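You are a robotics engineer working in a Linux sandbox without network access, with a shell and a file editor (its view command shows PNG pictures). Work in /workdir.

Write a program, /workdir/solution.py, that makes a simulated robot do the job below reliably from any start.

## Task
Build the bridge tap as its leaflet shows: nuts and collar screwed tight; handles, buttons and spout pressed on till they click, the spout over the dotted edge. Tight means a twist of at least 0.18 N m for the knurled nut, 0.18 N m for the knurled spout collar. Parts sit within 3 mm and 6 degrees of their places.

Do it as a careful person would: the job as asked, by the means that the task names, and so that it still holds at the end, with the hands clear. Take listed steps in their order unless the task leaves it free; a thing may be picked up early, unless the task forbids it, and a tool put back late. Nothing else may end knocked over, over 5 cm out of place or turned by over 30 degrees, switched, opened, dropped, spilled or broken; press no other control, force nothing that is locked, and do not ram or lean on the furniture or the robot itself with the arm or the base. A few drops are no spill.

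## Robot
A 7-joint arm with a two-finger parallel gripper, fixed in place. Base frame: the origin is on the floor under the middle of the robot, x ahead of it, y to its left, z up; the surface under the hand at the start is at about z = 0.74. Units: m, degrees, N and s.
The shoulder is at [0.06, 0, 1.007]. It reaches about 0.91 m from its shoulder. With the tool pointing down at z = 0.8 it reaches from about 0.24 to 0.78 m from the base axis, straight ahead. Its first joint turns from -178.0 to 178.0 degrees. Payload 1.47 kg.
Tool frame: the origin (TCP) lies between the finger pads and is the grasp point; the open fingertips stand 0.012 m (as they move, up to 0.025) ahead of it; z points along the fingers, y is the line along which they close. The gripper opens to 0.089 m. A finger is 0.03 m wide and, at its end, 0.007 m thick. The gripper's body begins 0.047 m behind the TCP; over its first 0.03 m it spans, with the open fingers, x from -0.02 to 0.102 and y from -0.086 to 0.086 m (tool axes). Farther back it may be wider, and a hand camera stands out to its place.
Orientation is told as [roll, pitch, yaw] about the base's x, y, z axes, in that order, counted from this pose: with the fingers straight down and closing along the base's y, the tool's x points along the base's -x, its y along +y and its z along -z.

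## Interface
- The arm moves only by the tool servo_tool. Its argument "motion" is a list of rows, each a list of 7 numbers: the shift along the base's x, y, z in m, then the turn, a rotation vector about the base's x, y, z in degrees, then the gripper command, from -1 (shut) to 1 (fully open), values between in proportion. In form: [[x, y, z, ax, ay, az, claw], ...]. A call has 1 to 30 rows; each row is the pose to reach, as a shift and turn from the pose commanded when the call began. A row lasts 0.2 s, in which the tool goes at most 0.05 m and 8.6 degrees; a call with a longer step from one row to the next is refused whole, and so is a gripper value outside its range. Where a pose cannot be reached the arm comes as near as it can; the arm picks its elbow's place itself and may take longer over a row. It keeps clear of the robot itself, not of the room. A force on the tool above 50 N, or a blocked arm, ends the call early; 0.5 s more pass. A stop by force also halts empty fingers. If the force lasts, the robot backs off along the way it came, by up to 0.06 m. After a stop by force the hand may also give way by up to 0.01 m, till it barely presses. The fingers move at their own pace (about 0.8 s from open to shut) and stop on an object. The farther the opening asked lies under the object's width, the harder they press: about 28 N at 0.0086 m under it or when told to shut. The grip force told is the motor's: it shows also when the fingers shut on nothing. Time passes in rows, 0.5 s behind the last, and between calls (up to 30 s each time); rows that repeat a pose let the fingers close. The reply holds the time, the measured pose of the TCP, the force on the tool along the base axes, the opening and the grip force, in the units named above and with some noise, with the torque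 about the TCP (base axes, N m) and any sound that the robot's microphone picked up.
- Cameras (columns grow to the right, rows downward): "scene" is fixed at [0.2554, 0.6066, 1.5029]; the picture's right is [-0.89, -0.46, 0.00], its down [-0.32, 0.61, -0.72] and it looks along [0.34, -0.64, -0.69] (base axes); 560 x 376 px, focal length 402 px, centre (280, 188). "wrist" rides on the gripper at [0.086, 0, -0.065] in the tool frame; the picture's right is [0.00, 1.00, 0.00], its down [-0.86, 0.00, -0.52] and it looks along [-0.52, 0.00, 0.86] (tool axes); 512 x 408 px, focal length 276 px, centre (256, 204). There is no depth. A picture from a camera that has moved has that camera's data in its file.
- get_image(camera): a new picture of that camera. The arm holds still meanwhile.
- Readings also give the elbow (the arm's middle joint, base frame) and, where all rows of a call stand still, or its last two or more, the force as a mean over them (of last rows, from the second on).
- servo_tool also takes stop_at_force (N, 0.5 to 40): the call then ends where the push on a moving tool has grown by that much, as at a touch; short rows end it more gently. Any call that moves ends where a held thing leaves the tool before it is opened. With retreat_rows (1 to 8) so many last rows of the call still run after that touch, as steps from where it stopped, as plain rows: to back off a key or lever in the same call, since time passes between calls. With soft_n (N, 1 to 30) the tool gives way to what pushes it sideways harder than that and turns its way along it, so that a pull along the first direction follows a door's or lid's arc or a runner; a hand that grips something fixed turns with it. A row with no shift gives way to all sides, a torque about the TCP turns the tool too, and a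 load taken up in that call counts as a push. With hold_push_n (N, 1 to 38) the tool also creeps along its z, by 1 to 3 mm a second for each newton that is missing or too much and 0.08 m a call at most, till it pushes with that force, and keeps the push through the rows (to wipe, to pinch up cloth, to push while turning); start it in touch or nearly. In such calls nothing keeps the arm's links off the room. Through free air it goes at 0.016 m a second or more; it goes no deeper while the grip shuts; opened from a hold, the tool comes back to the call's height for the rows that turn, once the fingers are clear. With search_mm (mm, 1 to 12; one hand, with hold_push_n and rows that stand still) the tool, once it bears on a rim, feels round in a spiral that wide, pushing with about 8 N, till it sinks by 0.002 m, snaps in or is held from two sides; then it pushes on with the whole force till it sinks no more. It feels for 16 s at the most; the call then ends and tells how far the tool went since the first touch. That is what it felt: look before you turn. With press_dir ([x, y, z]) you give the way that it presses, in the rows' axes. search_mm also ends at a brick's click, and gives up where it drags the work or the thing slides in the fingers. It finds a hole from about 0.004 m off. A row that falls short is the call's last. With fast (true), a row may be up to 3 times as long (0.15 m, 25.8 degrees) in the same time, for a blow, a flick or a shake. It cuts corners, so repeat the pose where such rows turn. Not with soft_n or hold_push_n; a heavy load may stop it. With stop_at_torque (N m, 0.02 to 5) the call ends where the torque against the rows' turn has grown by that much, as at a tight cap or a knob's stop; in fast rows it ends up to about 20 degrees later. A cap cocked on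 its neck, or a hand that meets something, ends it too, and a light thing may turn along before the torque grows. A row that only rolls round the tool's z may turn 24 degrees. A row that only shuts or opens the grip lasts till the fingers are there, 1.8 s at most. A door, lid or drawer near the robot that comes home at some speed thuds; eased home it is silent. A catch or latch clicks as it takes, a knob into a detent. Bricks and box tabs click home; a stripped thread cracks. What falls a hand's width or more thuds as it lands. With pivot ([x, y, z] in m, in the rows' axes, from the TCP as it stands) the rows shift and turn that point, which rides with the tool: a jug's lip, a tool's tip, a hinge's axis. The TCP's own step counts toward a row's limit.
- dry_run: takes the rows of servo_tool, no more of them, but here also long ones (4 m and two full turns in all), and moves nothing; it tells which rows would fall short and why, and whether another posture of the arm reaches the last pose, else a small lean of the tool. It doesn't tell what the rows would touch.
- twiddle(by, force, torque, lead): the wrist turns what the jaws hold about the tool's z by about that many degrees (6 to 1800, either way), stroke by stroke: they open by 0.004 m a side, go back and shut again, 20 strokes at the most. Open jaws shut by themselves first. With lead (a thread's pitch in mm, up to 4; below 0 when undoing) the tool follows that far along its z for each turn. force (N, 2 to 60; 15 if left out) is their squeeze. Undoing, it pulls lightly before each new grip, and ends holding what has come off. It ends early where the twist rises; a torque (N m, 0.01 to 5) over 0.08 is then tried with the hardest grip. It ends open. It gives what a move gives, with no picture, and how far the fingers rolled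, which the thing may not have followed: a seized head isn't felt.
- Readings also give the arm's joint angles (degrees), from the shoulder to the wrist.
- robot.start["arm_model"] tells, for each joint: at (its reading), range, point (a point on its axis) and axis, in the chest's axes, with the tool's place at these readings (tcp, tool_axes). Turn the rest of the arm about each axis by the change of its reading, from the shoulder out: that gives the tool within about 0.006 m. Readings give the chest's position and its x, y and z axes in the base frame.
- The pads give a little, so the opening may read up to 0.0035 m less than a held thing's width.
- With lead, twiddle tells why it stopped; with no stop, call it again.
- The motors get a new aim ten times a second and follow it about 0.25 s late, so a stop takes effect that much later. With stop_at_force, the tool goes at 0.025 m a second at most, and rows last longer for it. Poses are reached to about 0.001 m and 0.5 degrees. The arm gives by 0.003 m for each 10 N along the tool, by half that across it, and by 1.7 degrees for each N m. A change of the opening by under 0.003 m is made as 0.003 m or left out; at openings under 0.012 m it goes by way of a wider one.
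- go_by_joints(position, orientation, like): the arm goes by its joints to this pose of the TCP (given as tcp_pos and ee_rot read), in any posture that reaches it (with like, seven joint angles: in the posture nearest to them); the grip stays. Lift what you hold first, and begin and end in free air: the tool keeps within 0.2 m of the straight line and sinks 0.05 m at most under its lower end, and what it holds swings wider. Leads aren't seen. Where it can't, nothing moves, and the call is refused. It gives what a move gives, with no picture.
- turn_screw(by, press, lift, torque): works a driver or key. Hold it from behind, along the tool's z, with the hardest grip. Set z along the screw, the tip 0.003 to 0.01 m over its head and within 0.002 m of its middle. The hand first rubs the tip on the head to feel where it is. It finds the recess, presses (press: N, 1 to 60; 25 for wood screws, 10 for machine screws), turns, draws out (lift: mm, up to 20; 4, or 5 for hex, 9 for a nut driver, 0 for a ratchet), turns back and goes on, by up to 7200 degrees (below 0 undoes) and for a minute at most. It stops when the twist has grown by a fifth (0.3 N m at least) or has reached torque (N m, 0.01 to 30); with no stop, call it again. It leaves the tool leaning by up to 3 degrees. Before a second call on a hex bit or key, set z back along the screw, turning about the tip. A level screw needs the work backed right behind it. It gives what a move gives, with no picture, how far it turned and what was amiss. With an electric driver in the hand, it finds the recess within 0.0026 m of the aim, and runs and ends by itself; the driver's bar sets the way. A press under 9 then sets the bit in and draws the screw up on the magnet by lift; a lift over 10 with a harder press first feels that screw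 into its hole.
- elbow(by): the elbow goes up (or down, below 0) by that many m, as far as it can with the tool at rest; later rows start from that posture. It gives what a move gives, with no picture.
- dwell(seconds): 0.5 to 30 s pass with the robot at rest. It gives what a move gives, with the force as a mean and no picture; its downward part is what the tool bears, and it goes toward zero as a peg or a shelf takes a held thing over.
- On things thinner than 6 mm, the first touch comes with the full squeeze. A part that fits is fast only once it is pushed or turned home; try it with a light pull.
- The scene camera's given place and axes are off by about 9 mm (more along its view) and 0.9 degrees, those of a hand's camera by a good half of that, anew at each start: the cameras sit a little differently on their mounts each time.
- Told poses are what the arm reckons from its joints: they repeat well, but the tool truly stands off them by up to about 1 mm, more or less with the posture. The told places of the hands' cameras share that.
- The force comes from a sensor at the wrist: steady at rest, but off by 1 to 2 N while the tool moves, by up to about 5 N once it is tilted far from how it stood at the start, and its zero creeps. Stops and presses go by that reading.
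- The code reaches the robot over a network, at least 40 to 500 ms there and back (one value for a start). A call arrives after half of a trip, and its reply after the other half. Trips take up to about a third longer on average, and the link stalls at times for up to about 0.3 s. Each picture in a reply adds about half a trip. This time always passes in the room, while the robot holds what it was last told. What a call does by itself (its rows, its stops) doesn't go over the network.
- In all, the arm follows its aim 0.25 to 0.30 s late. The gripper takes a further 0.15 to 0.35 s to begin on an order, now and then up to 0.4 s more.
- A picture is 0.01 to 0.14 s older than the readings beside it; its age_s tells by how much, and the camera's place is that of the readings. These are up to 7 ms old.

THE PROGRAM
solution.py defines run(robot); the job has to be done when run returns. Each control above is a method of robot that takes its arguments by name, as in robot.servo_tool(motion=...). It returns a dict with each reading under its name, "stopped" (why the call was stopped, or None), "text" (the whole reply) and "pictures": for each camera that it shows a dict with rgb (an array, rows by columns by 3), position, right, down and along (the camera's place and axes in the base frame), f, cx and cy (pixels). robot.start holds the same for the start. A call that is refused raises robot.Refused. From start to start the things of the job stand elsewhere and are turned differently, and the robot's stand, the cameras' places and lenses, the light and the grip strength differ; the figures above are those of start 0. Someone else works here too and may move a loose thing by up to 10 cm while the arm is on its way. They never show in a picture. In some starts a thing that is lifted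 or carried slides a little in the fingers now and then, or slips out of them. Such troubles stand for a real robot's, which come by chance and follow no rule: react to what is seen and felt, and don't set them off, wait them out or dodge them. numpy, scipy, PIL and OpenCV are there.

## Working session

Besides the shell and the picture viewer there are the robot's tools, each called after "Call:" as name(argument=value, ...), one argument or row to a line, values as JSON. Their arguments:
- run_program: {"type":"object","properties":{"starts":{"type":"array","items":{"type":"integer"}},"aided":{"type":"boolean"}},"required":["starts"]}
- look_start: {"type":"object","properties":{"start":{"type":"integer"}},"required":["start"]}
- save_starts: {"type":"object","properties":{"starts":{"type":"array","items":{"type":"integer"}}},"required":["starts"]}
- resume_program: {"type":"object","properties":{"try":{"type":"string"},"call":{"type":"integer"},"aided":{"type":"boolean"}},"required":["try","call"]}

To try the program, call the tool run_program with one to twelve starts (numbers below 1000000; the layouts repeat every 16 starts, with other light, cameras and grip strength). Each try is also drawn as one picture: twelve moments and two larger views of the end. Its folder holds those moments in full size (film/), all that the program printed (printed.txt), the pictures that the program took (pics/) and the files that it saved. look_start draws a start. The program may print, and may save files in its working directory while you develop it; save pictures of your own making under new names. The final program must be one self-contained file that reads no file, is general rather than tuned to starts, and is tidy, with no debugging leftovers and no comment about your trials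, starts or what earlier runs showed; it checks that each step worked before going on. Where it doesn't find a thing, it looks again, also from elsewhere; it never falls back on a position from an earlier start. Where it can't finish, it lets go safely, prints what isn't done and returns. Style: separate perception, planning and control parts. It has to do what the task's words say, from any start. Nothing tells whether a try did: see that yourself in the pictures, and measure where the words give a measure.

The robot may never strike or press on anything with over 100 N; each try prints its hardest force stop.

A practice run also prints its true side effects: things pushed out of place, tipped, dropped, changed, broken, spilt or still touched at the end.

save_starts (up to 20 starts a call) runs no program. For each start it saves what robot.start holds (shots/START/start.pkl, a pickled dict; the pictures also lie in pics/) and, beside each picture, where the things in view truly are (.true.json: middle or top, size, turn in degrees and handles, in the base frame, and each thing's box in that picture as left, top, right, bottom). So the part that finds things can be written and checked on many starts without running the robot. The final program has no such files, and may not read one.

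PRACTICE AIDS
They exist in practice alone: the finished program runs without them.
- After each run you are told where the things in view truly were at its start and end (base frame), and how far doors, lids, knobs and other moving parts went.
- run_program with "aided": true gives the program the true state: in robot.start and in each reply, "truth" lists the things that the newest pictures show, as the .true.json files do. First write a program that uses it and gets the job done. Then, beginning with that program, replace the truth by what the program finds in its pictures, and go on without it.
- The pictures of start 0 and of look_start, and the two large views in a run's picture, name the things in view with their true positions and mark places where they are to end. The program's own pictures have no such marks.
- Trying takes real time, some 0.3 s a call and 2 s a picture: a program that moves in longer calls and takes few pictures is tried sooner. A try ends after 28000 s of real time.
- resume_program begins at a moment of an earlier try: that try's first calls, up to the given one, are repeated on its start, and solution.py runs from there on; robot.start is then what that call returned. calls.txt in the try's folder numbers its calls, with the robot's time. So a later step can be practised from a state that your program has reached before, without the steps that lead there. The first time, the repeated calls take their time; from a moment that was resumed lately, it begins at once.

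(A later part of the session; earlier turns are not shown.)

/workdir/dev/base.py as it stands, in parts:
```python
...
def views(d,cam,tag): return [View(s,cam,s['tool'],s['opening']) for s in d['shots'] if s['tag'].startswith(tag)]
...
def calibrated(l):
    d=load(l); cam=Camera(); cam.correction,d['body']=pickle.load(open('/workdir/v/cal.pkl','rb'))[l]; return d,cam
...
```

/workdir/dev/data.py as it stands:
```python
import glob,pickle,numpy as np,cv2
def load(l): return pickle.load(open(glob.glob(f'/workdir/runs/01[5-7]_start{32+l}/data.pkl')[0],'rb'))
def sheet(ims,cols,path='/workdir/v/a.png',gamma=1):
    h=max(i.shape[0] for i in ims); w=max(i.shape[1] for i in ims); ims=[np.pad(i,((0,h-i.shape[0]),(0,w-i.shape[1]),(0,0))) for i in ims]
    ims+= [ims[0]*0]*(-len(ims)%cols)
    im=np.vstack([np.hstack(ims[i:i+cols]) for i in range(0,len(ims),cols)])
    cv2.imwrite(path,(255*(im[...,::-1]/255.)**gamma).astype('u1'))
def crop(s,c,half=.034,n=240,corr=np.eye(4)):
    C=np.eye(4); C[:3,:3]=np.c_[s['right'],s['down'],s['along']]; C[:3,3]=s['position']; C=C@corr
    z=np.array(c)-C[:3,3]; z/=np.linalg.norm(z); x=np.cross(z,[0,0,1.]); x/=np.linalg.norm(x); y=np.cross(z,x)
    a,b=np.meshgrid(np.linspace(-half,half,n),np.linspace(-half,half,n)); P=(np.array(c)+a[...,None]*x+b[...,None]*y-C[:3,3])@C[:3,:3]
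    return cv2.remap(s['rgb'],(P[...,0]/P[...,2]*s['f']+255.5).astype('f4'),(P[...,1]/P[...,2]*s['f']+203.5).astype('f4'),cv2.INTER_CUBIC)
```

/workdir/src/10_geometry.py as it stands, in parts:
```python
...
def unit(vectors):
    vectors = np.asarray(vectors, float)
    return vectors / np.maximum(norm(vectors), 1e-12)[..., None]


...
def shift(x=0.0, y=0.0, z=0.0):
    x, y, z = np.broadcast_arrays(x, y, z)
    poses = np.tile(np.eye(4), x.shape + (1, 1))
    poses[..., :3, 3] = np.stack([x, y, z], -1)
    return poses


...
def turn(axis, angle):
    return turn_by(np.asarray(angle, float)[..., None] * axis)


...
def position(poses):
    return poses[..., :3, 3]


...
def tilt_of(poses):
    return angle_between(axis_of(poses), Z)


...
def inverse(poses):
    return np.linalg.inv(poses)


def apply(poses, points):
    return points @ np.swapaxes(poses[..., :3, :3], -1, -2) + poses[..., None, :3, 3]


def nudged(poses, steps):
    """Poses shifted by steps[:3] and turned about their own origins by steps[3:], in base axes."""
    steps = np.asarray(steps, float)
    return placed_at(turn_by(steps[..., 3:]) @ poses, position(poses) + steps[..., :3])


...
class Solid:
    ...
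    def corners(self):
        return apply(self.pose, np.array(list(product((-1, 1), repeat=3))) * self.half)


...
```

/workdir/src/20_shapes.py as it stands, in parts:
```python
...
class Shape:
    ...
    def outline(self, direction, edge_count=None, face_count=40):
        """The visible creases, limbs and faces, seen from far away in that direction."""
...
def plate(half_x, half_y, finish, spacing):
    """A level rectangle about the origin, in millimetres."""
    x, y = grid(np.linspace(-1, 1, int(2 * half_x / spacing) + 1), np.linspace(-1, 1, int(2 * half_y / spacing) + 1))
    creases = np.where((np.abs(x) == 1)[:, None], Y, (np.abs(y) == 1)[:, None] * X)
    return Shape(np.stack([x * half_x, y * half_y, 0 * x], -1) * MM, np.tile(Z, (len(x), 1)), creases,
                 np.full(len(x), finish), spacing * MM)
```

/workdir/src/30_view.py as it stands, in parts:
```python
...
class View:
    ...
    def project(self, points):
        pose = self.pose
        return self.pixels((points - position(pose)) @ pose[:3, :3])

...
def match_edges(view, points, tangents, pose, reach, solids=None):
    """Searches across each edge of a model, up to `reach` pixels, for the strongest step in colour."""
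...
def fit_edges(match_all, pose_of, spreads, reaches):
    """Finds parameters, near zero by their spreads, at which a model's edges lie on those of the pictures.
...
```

```bash
cd /workdir; export OMP_NUM_THREADS=1; cat > dev/t_leaf.py <<'E'
from base import *
TR={4:(.934,-.199,1),1:(.913,-.048,-3),5:(.928,-.309,-2),12:(.925,-.001,0),13:(.909,-.211,4),15:(.916,.117,-1),10:(.344,.293,177)}
ims=[]
for l,(x,y,yaw) in TR.items():
    d,cam=calibrated(l); V=views(d,cam,'high')+views(d,cam,'mid'); sh=plate(148.5,210,WHITE,6); k=sh.creases.any(1); P,T=sh.points[k],sh.creases[k]
    L=shift(x,y,.74)@turn(Z,yaw); T0=L@shift(-.0965,0,0)@turn(Y,-63)@shift(.1485)
    f=lambda v:nudged(T0,v); v,q=fit_edges(lambda p,r:[match_edges(w,P,T,p,r,[]) for w in V],f,[.01]*3+[3]*3,(14,10,7,5,3,2)); R=inverse(L)@f(v)
    print(l,round(q,2),apply(R,np.array([[-.1485,0,0],[.1485,0,0]])).round(4).ravel(),tilt_of(R).round(1),(inverse(d['body'])@f(v)@shift(-.1485))[:3,3])
    if l in(4,10):
        for w in V[2:5]:
            im=(w.rgb*255).astype('u1')
            S=d['body']@shift(.088,-.21,.003)@turn(Z,-90); o=SPOUT.shape.outline(unit(apply(inverse(S),position(w.pose)[None])[0]-SPOUT.shape.middle))
            for p in w.project(np.r_[apply(f(v),P),apply(S,o.points[::2]),apply(d['body'],np.r_[box((68,108),(-230,-190),(0,35)).corners(),box((73,103),(-335,-305),(0,125)).corners()])]): cv2.circle(im,tuple(p.round().astype(int).tolist()),1,(0,255,0),-1)
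            ims.append(im)
sheet(ims,3)
E
python3 dev/t_leaf.py
```

```text
4 0.84 [-0.097  0.     0.004  0.049 -0.     0.262] 60.6 [ 0.198 -0.05  -0.008]
1 0.69 [-0.097  0.001  0.004  0.05   0.002  0.262] 60.3 [ 0.177  0.007 -0.007]
5 0.69 [-0.096 -0.     0.005  0.05  -0.     0.263] 60.5 [ 0.192 -0.055 -0.007]
12 0.72 [-0.097  0.001  0.006  0.051 -0.001  0.263] 60.2 [ 0.188  0.049 -0.005]
13 0.72 [-0.097 -0.002  0.006  0.051 -0.002  0.264] 60.0 [ 0.173 -0.068 -0.006]
15 0.71 [-0.097  0.     0.005  0.052 -0.     0.263] 60.0 [ 0.179  0.069 -0.006]
10 0.81 [-0.096 -0.002  0.005  0.051 -0.     0.263] 60.4 [ 0.17  -0.089 -0.007]
```

View /workdir/v/a.png

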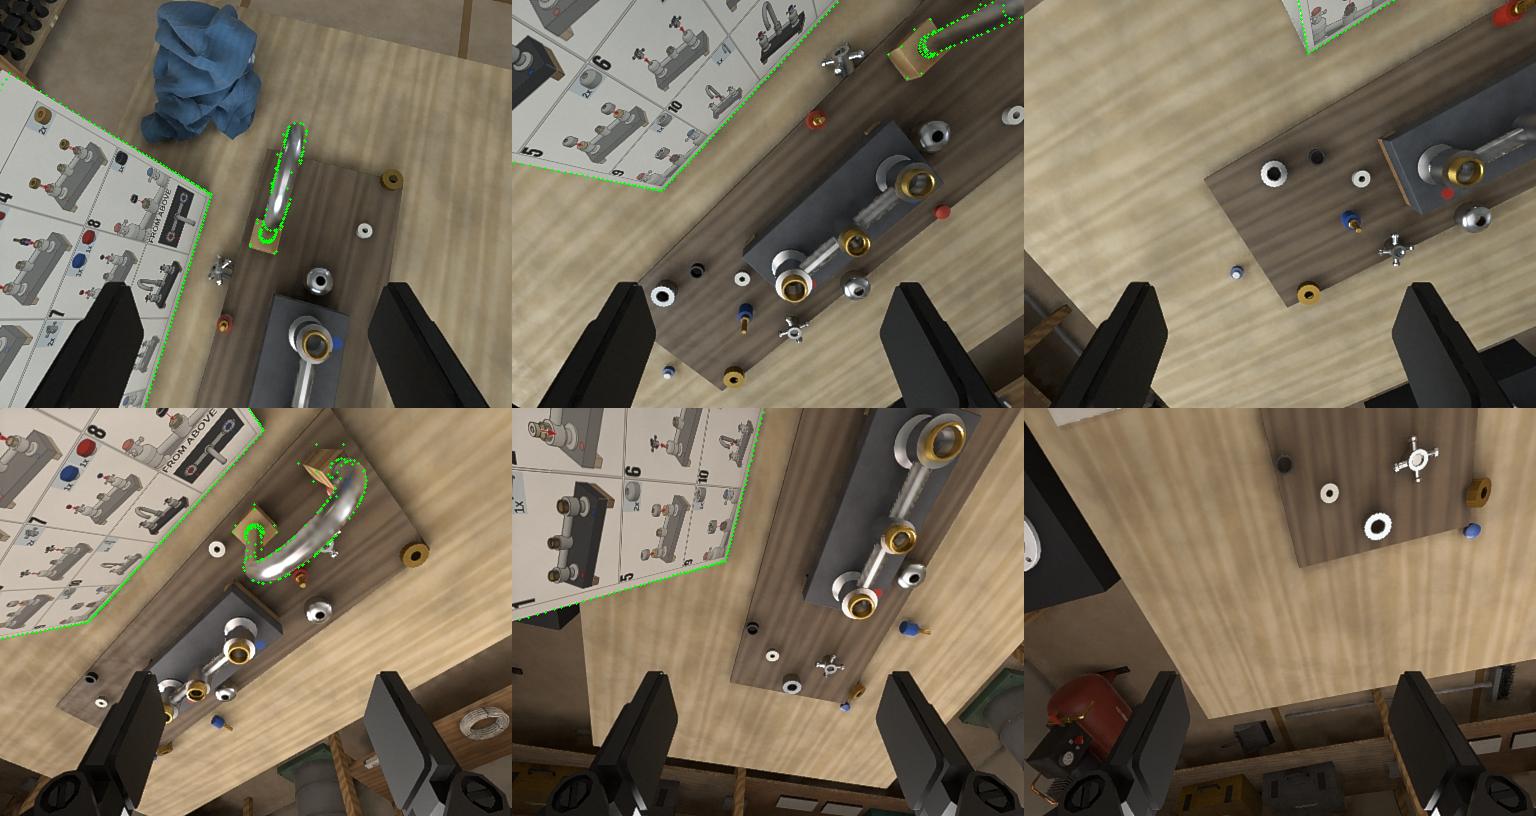

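```bash
cd /workdir; ls src dev; wc -l src/*.py; cat src/00_head.py src/10_geometry.py src/20_shapes.py src/22_kit.py src/25_hand.py
```

```text
dev:
__pycache__
ba.py
base.py
collect.py
data.py
dims.py
dims2.py
exp.py
handov.py
lay.py
lib0.py
lib1.py
rect.py
t_arm.py
t_cal.py
t_col.py
t_leaf.py
t_one.py
t_prof.py
t_rec.py
t_stat.py

src:
00_head.py
10_geometry.py
20_shapes.py
22_kit.py
25_hand.py
30_view.py
34_body.py
36_search.py
50_kinematics.py
55_paths.py
70_control.py
   34 src/00_head.py
  161 src/10_geometry.py
  130 src/20_shapes.py
   97 src/22_kit.py
   53 src/25_hand.py
  184 src/30_view.py
   85 src/34_body.py
   98 src/36_search.py
   85 src/50_kinematics.py
  111 src/55_paths.py
   92 src/70_control.py
 1130 total
"""Builds the bridge tap from its kit of loose parts.

The file has six parts:
  geometry    poses and rotations
  models      the shapes of the kit and of the hand
  perception  finds things by laying their outlines and colours over the wrist camera's pictures
  planning    kinematics, clearance, viewpoints, grasps and paths
  control     free moves, guarded moves, gripping, pressing and screwing
  job         the leaflet's steps, each of them checked

Lengths are in metres and angles in degrees, except where a table says millimetres.
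"""
from dataclasses import dataclass, field, replace
from functools import cached_property, lru_cache
from itertools import product

import cv2
import numpy as np
from scipy import ndimage
from scipy.optimize import least_squares
from scipy.sparse.csgraph import dijkstra
from scipy.spatial.transform import Rotation

MM = 0.001
X, Y, Z = np.eye(3)


class Setback(Exception):
    """A step did not work, and may be tried again after a fresh look."""


class Unfinished(Exception):
    """The job cannot be carried on."""


# ======================================================================================
# Geometry. A pose is a 4 x 4 matrix; every function here also takes stacks of them.
# ======================================================================================

def norm(vectors):
    return np.linalg.norm(vectors, axis=-1)


def unit(vectors):
    vectors = np.asarray(vectors, float)
    return vectors / np.maximum(norm(vectors), 1e-12)[..., None]


def angle_between(a, b):
    return np.degrees(np.arccos(np.clip((unit(a) * unit(b)).sum(-1), -1, 1)))


def wrapped(angle, period=360):
    return (angle + period / 2) % period - period / 2


def grid(*ranges):
    """All combinations of the given values, one flat array for each range."""
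    return [values.ravel() for values in np.meshgrid(*ranges, indexing="ij")]


def shift(x=0.0, y=0.0, z=0.0):
    x, y, z = np.broadcast_arrays(x, y, z)
    poses = np.tile(np.eye(4), x.shape + (1, 1))
    poses[..., :3, 3] = np.stack([x, y, z], -1)
    return poses


def shift_by(vectors):
    return shift(*np.moveaxis(np.asarray(vectors, float), -1, 0))


def turn_by(rotation_vectors):
    vectors = np.asarray(rotation_vectors, float)
    poses = np.tile(np.eye(4), vectors.shape[:-1] + (1, 1))
    matrices = Rotation.from_rotvec(vectors.reshape(-1, 3), degrees=True).as_matrix()
    poses[..., :3, :3] = matrices.reshape(vectors.shape[:-1] + (3, 3))
    return poses


def turn(axis, angle):
    return turn_by(np.asarray(angle, float)[..., None] * axis)


def turn_onto(a, b):
    """The shortest turn that takes direction a to direction b."""
    return turn_by(unit(np.cross(a, b) + 1e-9 * X) * angle_between(a, b)[..., None])


def position(poses):
    return poses[..., :3, 3]


def axis_of(poses):
    return poses[..., :3, 2]


def tilt_of(poses):
    return angle_between(axis_of(poses), Z)


def yaw_of(poses):
    return np.degrees(np.arctan2(poses[..., 1, 0], poses[..., 0, 0]))


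def placed_at(poses, points):
    """The same orientations at other positions."""
    return shift_by(points - position(poses)) @ poses


def inverse(poses):
    return np.linalg.inv(poses)


def apply(poses, points):
    return points @ np.swapaxes(poses[..., :3, :3], -1, -2) + poses[..., None, :3, 3]


def nudged(poses, steps):
    """Poses shifted by steps[:3] and turned about their own origins by steps[3:], in base axes."""
    steps = np.asarray(steps, float)
    return placed_at(turn_by(steps[..., 3:]) @ poses, position(poses) + steps[..., :3])


def step_between(start, end):
    """The steps for which nudged(start, steps) is end."""
    turns = end[..., :3, :3] @ np.swapaxes(start[..., :3, :3], -1, -2)
    vectors = Rotation.from_matrix(turns.reshape(-1, 3, 3)).as_rotvec(degrees=True)
    return np.concatenate([position(end) - position(start), vectors.reshape(turns.shape[:-1])], -1)


def sphere_directions(count):
    """Unit vectors spread evenly over the sphere."""
    z = 1 - (2 * np.arange(count) + 1) / count
    around = np.arange(count) * np.pi * (3 - np.sqrt(5))
    return np.stack([np.sqrt(1 - z * z) * np.cos(around), np.sqrt(1 - z * z) * np.sin(around), z], -1)


@dataclass
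class Solid:
    """A box or a cylinder about its z, used to keep clear of things and to test lines of sight."""
    pose: np.ndarray
    half: np.ndarray
    is_round: bool = False

    def moved(self, pose):
        return Solid(pose @ self.pose, self.half, self.is_round)

    def distance(self, points):
        """Signed distance of the points from the surface."""
        x, y, z = np.moveaxis(np.abs((points - position(self.pose)) @ self.pose[:3, :3]), -1, 0)
        if self.is_round:
            excess = [np.hypot(x, y) - self.half[0], z - self.half[2]]
        else:
            excess = [x - self.half[0], y - self.half[1], z - self.half[2]]
        outside = np.sqrt(sum(np.maximum(e, 0) ** 2 for e in excess))
        return outside + np.minimum(np.maximum.reduce(excess), 0)

    def skin(self, spacing):
        """Points on the surface, no farther apart than spacing."""
        x, y, z = [np.linspace(-h, h, int(np.ceil(2 * h / spacing)) + 1) for h in self.half]
        if self.is_round:
            around, z = grid(np.linspace(0, 2 * np.pi, max(12, 3 * len(x)), endpoint=False), z)
            points = np.stack([self.half[0] * np.cos(around), self.half[0] * np.sin(around), z], -1)
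        else:
            points = np.stack(grid(x, y, z), -1)
            points = points[(np.abs(points) > self.half - 1e-6).any(1)]
        return apply(self.pose, points)

    def corners(self):
        return apply(self.pose, np.array(list(product((-1, 1), repeat=3))) * self.half)


def box(xs, ys, zs):
    """A box from its bounds in millimetres."""
    bounds = np.sort(np.array([xs, ys, zs], float)) * MM
    return Solid(shift_by(bounds.mean(1)), np.diff(bounds)[:, 0] / 2)


def cylinder(radius, zs, x=0, y=0):
    """An upright cylinder from its measures in millimetres."""
    return Solid(shift(x * MM, y * MM, np.mean(zs) * MM), np.array([radius, radius, np.ptp(zs) / 2]) * MM, True)


def distance_to(solids, points, horizon=0.05):
    """Signed distance of each point from the nearest solid, up to the horizon."""
    distances = np.full(points.shape[:-1], horizon)
    flat = points.reshape(-1, 3)
    low, high = flat.min(0) - horizon, flat.max(0) + horizon
    for solid in solids:
        extent = np.abs(solid.pose[:3, :3]) @ solid.half
        if (position(solid.pose) + extent > low).all() and (position(solid.pose) - extent < high).all():
            distances = np.minimum(distances, solid.distance(points))
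    return distances


# ======================================================================================
# Models
# ======================================================================================

# Surface finishes. HIDDEN shows nothing of use; chrome counts as MIRRORED_WOOD where it mirrors the ground.
HIDDEN, CHROME, MIRRORED_WOOD, BRASS, RED, BLUE, WHITE, BLACK = range(8)


@dataclass
class Outline:
    """What a shape shows toward one direction: points along its edges, and points on its faces."""
    points: np.ndarray
    tangents: np.ndarray
    length: np.ndarray
    face_points: np.ndarray
    finishes: np.ndarray
    reflections: np.ndarray
    area: np.ndarray


@dataclass
class Shape:
    """A surface as closely spaced points. Points on a crease carry its tangent."""
    points: np.ndarray
    normals: np.ndarray
    creases: np.ndarray
    finishes: np.ndarray
    spacing: float

    DIRECTIONS = sphere_directions(260)

    def __add__(self, other):
        return Shape(*(np.concatenate([getattr(self, name), getattr(other, name)])
                       for name in ("points", "normals", "creases", "finishes")), max(self.spacing, other.spacing))

    def moved(self, pose):
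        rotation = pose[:3, :3].T
        return Shape(apply(pose, self.points), self.normals @ rotation, self.creases @ rotation,
                     self.finishes, self.spacing)

    def outline(self, direction, edge_count=None, face_count=40):
        """The visible creases, limbs and faces, seen from far away in that direction."""
        flat = self.points @ turn_onto(Z, direction)[:3, :3]
        cells = self._cells(flat, 1.5 * self.spacing)
        nearest = np.full(cells.max() + 1, -1.0)
        np.maximum.at(nearest, cells, flat[:, 2])
        visible = flat[:, 2] > nearest[cells] - 5.5 * self.spacing
        facing = self.normals @ direction
        is_crease = self.creases.any(1)
        edges = np.flatnonzero(visible & (self.finishes != HIDDEN) & np.where(is_crease, facing > -0.05, np.abs(facing) < 0.06))
        edges = edges[np.argsort(np.where(is_crease, 0, np.abs(facing))[edges], kind="stable")]
        cell_size = 2 * self.spacing
        edges = np.sort(edges[np.unique(self._cells(flat[edges], cell_size), return_index=True)[1]])
        faces = np.flatnonzero(visible & ~is_crease & (facing > 0.2))
        faces = faces[np.unique(cells[faces], return_index=True)[1]]
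        length, area = 0.8 * len(edges) * cell_size, len(faces) * (1.5 * self.spacing) ** 2
        edges, faces = self._thinned(edges, edge_count or len(edges)), self._thinned(faces, face_count)
        tangents = np.where(is_crease[edges, None], self.creases[edges], np.cross(self.normals[edges], direction))
        reflections = 2 * facing[faces, None] * self.normals[faces] - direction
        return Outline(self.points[edges], unit(tangents), length,
                       self.points[faces], self.finishes[faces], reflections, area)

    @cached_property
    def outlines(self):
        """The outlines toward all of DIRECTIONS, stacked."""
        each = [vars(self.outline(direction, 72)).values() for direction in self.DIRECTIONS]
        return Outline(*map(np.array, zip(*each)))

    @cached_property
    def middle(self):
        return (self.points.min(0) + self.points.max(0)) / 2

    @cached_property
    def hull(self):
        """The outermost points: those on which the shape can rest."""
        return self.points[np.unique(np.argmax(sphere_directions(48) @ self.points.T, 1))]

    @staticmethod
    def _cells(flat, size):
        index = ((flat[:, :2] - flat[:, :2].min(0)) / size).astype(int)
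        return index[:, 0] * (index[:, 1].max() + 1) + index[:, 1]

    @staticmethod
    def _thinned(indices, count):
        return indices[((np.arange(count) + 0.5) * len(indices) / count).astype(int)]


def lathe(*runs, spacing=0.6):
    """A shape turned about z. Each run is a finish and (radius, height) corners in millimetres.

    The profile goes outward along the underside and inward along the top. Sharp corners become creases.
    """
    rings = []
    for finish, *corners in runs:
        corners = np.array(corners, float)
        ways = unit(np.diff(corners, axis=0))
        normals = np.stack([ways[:, 1], -ways[:, 0]], -1)
        sharp = np.r_[True, (ways[:-1] * ways[1:]).sum(1) < 0.85, True]
        for i, normal in enumerate(normals):
            ends = [normal if sharp[i + k] else unit(normal + normals[i + 2 * k - 1]) for k in (0, 1)]
            count = int(np.ceil(norm(corners[i + 1] - corners[i]) / spacing))
            for share in (np.arange(count) + 0.5) / count:
                rings.append((*(corners[i] + share * (corners[i + 1] - corners[i])),
                              *unit(ends[0] + share * (ends[1] - ends[0])), False, finish))
            rings += [(*corners[i + k], *normal, True, finish) for k in (0, 1) if sharp[i + k] and corners[i + k, 0]]
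    counts = [max(60, int(2 * np.pi * ring[0] / spacing)) for ring in rings]
    radius, height, outward, upward, is_crease, finishes = np.repeat(np.array(rings), counts, axis=0).T[..., None]
    around = np.concatenate([np.arange(count) * 2 * np.pi / count for count in counts])
    radial = np.stack([np.cos(around), np.sin(around), 0 * around], -1)
    return Shape((radius * radial + height * Z) * MM, outward * radial + upward * Z, is_crease * np.cross(Z, radial),
                 finishes[:, 0].astype(int), spacing * MM)


def arch(bend_radius, radius, finish, spacing=0.9):
    """Half a ring of tube that rises from the origin and comes down on the x axis, in millimetres."""
    along, around = grid(np.arange(0, np.pi, spacing / (bend_radius + radius)), np.arange(0, 2 * np.pi, spacing / radius))
    spoke = np.stack([-np.cos(along), 0 * along, np.sin(along)], -1)
    normals = spoke * np.cos(around)[:, None] + Y * np.sin(around)[:, None]
    return Shape((bend_radius * (X + spoke) + radius * normals) * MM, normals, 0 * normals,
                 np.full(len(normals), finish), spacing * MM)


def plate(half_x, half_y, finish, spacing):
    """A level rectangle about the origin, in millimetres."""
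    x, y = grid(np.linspace(-1, 1, int(2 * half_x / spacing) + 1), np.linspace(-1, 1, int(2 * half_y / spacing) + 1))
    creases = np.where((np.abs(x) == 1)[:, None], Y, (np.abs(y) == 1)[:, None] * X)
    return Shape(np.stack([x * half_x, y * half_y, 0 * x], -1) * MM, np.tile(Z, (len(x), 1)), creases,
                 np.full(len(x), finish), spacing * MM)


@dataclass(eq=False)
class Kind:
    """A kind of loose part. Its frame has the origin at its foot and z along its axis, as it is mounted."""
    name: str
    shape: Shape
    solids: list
    bands: list                  # where it may be gripped: (radius, from height, to height) in millimetres
    period: int = 0              # the turn about its axis after which it looks the same; 0 if it is round
    reversible: bool = False     # the same either way up

    @property
    def height(self):
        return self.shape.points[:, 2].max()


def ring(finish, outer, inner, height):
    return lathe((finish, (inner, 0), (outer, 0), (outer, height), (inner, height)), (HIDDEN, (inner, height), (inner, 0)))


def cartridge(name, colour):
    shape = lathe((colour, (0, 0.3), (11.9, 0.3), (11.9, 21.8), (6.6, 21.8)),
                  (BRASS, (6.6, 21.8), (6.6, 29.7), (3.9, 29.7), (3.9, 53.5), (0, 53.5)))
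    return Kind(name, shape, [cylinder(12, (0, 22)), cylinder(6.5, (22, 54))], [(4, 31, 54), (12, 0, 22)])


def button(name, colour):
    shape = lathe((WHITE, (0, 0), (6, 0), (6, 5)),
                  (colour, (6, 5), (10.5, 5), (10.5, 12.5), (7.5, 14.4), (4, 15.6), (0, 16)))
    return Kind(name, shape, [cylinder(10.5, (0, 16))], [(10.5, 5, 12.5)])


def cross_handle():
    shape = lathe((CHROME, (4.5, 0), (11.1, 0), (11.1, 27.9), (6.6, 27.9)), (HIDDEN, (6.6, 27.9), (6.3, 22), (0, 22)),
                  (HIDDEN, (0, 18), (4.5, 18), (4.5, 0)))
    arm = lathe((CHROME, (4, 10.5), (3.4, 21.3), (5.5, 21.3), (5.5, 23.6), (4.7, 25.2), (3.2, 26.3), (1.6, 26.8), (0, 27)))
    solids = [cylinder(11, (0, 28))]
    for angle in (0, 90, 180, 270):
        pose = turn(Z, angle) @ shift(z=18 * MM) @ turn(Y, 90)
        shape += arm.moved(pose)
        solids.append(cylinder(5.5, (10, 27)).moved(pose))
    return Kind("cross handle", shape, solids, [(11, 0, 28), (27, 16, 20)], period=90)


def swan_neck():
    """The spout; its outlet lies along x."""
    shape = (lathe((HIDDEN, (0, 0), (8, 0), (8, 40)), (CHROME, (8, 40), (12, 40), (12, 48), (10, 48), (10, 152)), spacing=0.9)
             + arch(55, 10, CHROME).moved(shift(z=152 * MM))
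             + lathe((CHROME, (0, 122), (10, 122), (10, 152)), spacing=0.9).moved(shift(110 * MM)))
    bends = [cylinder(10, (-12, 12)).moved(shift(55 * MM, 0, 152 * MM) @ turn(Y, angle) @ shift(-55 * MM))
             for angle in range(10, 180, 20)]
    return Kind("spout", shape, [cylinder(11, (0, 152)), cylinder(11, (122, 152), x=110)] + bends,
                [(10, 55, 165)], period=360)


SEAT = Kind("valve seat", ring(WHITE, 12, 4.4, 10), [cylinder(12, (0, 10))], [(12, 0, 10)], reversible=True)
BUSH = Kind("spout bush", lathe((BLACK, (8.4, 0.3), (11, 0.3), (11, 11.7), (8.4, 11.7), (8.4, 0.3))), [cylinder(11, (0, 12))], [(11, 0, 12)], reversible=True)
NUT = Kind("knurled nut", lathe((BRASS, (15.3, 0), (18.2, 0), (18.2, 13), (7.2, 13)),
                                (HIDDEN, (7.2, 13), (7.2, 10), (15.3, 10), (15.3, 0))),
           [cylinder(18.5, (0, 13))], [(18.3, 0, 13)])
SHROUD = Kind("valve shroud",
              lathe((CHROME, (20, 0), (22, 0), (22, 13), (21.7, 16.5), (20.5, 20), (18.2, 23), (15, 25.2), (11, 26.5), (7.3, 27)),
                    (HIDDEN, (7.3, 27), (7.3, 25), (13, 24), (18, 20), (20, 13), (20, 0))),
              [cylinder(22, (0, 27))], [(22, 0, 15)])
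COLLAR = Kind("spout collar", lathe((CHROME, (14.5, 0), (17.8, 0), (17.8, 20.9), (9.8, 20.9), (8.7, 19.4)),
                                    (HIDDEN, (8.7, 19.4), (8.7, 14), (14.5, 14), (14.5, 0))),
              [cylinder(18, (0, 21))], [(17.8, 0, 21)])
RED_CARTRIDGE, BLUE_CARTRIDGE = cartridge("red cartridge", RED), cartridge("blue cartridge", BLUE)
RED_BUTTON, BLUE_BUTTON = button("red button", RED), button("blue button", BLUE)
HANDLE, SPOUT = cross_handle(), swan_neck()
SMALL_KINDS = [SEAT, RED_CARTRIDGE, BLUE_CARTRIDGE, NUT, SHROUD, HANDLE, RED_BUTTON, BLUE_BUTTON, BUSH, COLLAR]

# The tap body's frame: the origin is on the board under its middle, the dotted edge lies toward -x
# and the red dot toward +y.
NOMINAL_BOARD_HEIGHT = 0.752
RED_SIDE, MIDDLE, BLUE_SIDE = 90, 0, -90
DOTS = {RED: np.array([-42, RED_SIDE, 50]) * MM, BLUE: np.array([-42, BLUE_SIDE, 50]) * MM}
BODY_SOLIDS = ([box((-54, 54), (-129, 129), (0, 49.5)), box((-10, 10), (-90, 90), (66, 92)),
                cylinder(17.5, (66, 109.5)), cylinder(13, (109, 122))]
               + [cylinder(radius, zs, y=y) for y in (RED_SIDE, BLUE_SIDE)
                  for radius, zs in ((21.5, (50, 99.5)), (14.5, (99, 111)))])


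def body_edges():
    """Points and tangents along the body's plainest edges: socket rims and shoulders, dots and slab."""
    circles = [(0, MIDDLE, 123.1, 13.6), (0, MIDDLE, 123.1, 11.15), (0, MIDDLE, 110, 18.1)]
    for y in (RED_SIDE, BLUE_SIDE):
        circles += [(0, y, 112.1, 15.2), (0, y, 112.1, 13.05), (0, y, 100, 22.15), (-42, y, 50, 8.05)]
    radial = turn(Z, np.arange(0, 360, 9))[:, :3, 0]
    slab = plate(54.2, 129.6, HIDDEN, 6).moved(shift(z=50 * MM))
    rim = slab.creases.any(1)
    return (np.concatenate([(np.array(circle[:3]) + circle[3] * radial) * MM for circle in circles] + [slab.points[rim]]),
            np.concatenate([np.cross(Z, radial)] * len(circles) + [slab.creases[rim]]))


BODY_EDGES = body_edges()


DOWN = turn(Y, 180)          # the tool's orientation at roll, pitch and yaw zero
CAMERA_PLACE = np.array([0.086, 0, -0.065])      # roughly, in the tool frame
FULL_OPENING = 0.0889
PAD_HALF_WIDTH = 0.015
PAD_LENGTH = 0.036


def tip_reach(opening):
    """How far the fingertips stand ahead of the TCP; the fingers swing on a 55 mm linkage."""
    return np.sqrt(0.055 ** 2 - (opening / 2 - 0.009) ** 2) - 0.0299


def finger_solids(opening):
    """Fingers and their linkage in the tool frame."""
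    y, tip = opening / 2 / MM, tip_reach(opening) / MM
    solids = []
    for side in (1, -1):
        for half_width, ys, zs in ((15, (y, y + 6.5), (tip - 17, tip)),
                                   (15, (y, y + 12), (tip - 40, tip - 17)),
                                   (18, (y + 3, y + 20), (tip - 56, tip - 38)),
                                   (18, (y + 5, y + 34), (tip - 68, tip - 50)),
                                   (18, (12, y + 42), (-75, tip - 64))):
            solids.append(box((-half_width, half_width), side * np.array(ys), zs))
    return solids


PALM_SOLIDS = [box((-22, 22), (-50, 50), (-85, -47)), box((-37, 37), (-52, 52), (-160, -85)),
               box((-62, -22), (-20, 20), (-125, -68)), box((58, 110), (-23, 23), (-112, -47)),
               box((37, 85), (-22, 22), (-132, -108)), cylinder(46, (-250, -160))]


@lru_cache(maxsize=None)
def _hand_points(opening_mm):
    fingers = [solid.skin(0.008 if i % 5 < 2 else 0.018)
               for i, solid in enumerate(finger_solids(opening_mm * MM))]
    return np.concatenate(fingers + [solid.skin(0.02) for solid in PALM_SOLIDS])


def hand_points(opening):
    """Points on the skin of the hand in the tool frame."""
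    return _hand_points(round(opening / MM))


def fingertip_edges(opening):
    """Points and tangents along the fingertips' outline as the wrist camera sees it, in the tool frame."""
    ends = np.array([[(15, 2.2, FT[0]), (15, 5.2, FT[0])], [(15, FT[1], -3), (15, FT[1], -14)],
                     [(11, 0, FT[2]), (-11, 0, FT[2])], [(-15, FT[3], -5), (-15, FT[3], -20)]]) * MM
    ends = ends + [0, opening / 2, tip_reach(opening)]
    ends = np.concatenate([ends, ends * [1, -1, 1]])
    return (np.linspace(ends[:, 0], ends[:, 1], 6).reshape(-1, 3), np.tile(unit(ends[:, 1] - ends[:, 0]), (6, 1)))

FT=[-1.6,7.45,-1.45,0.4]
```

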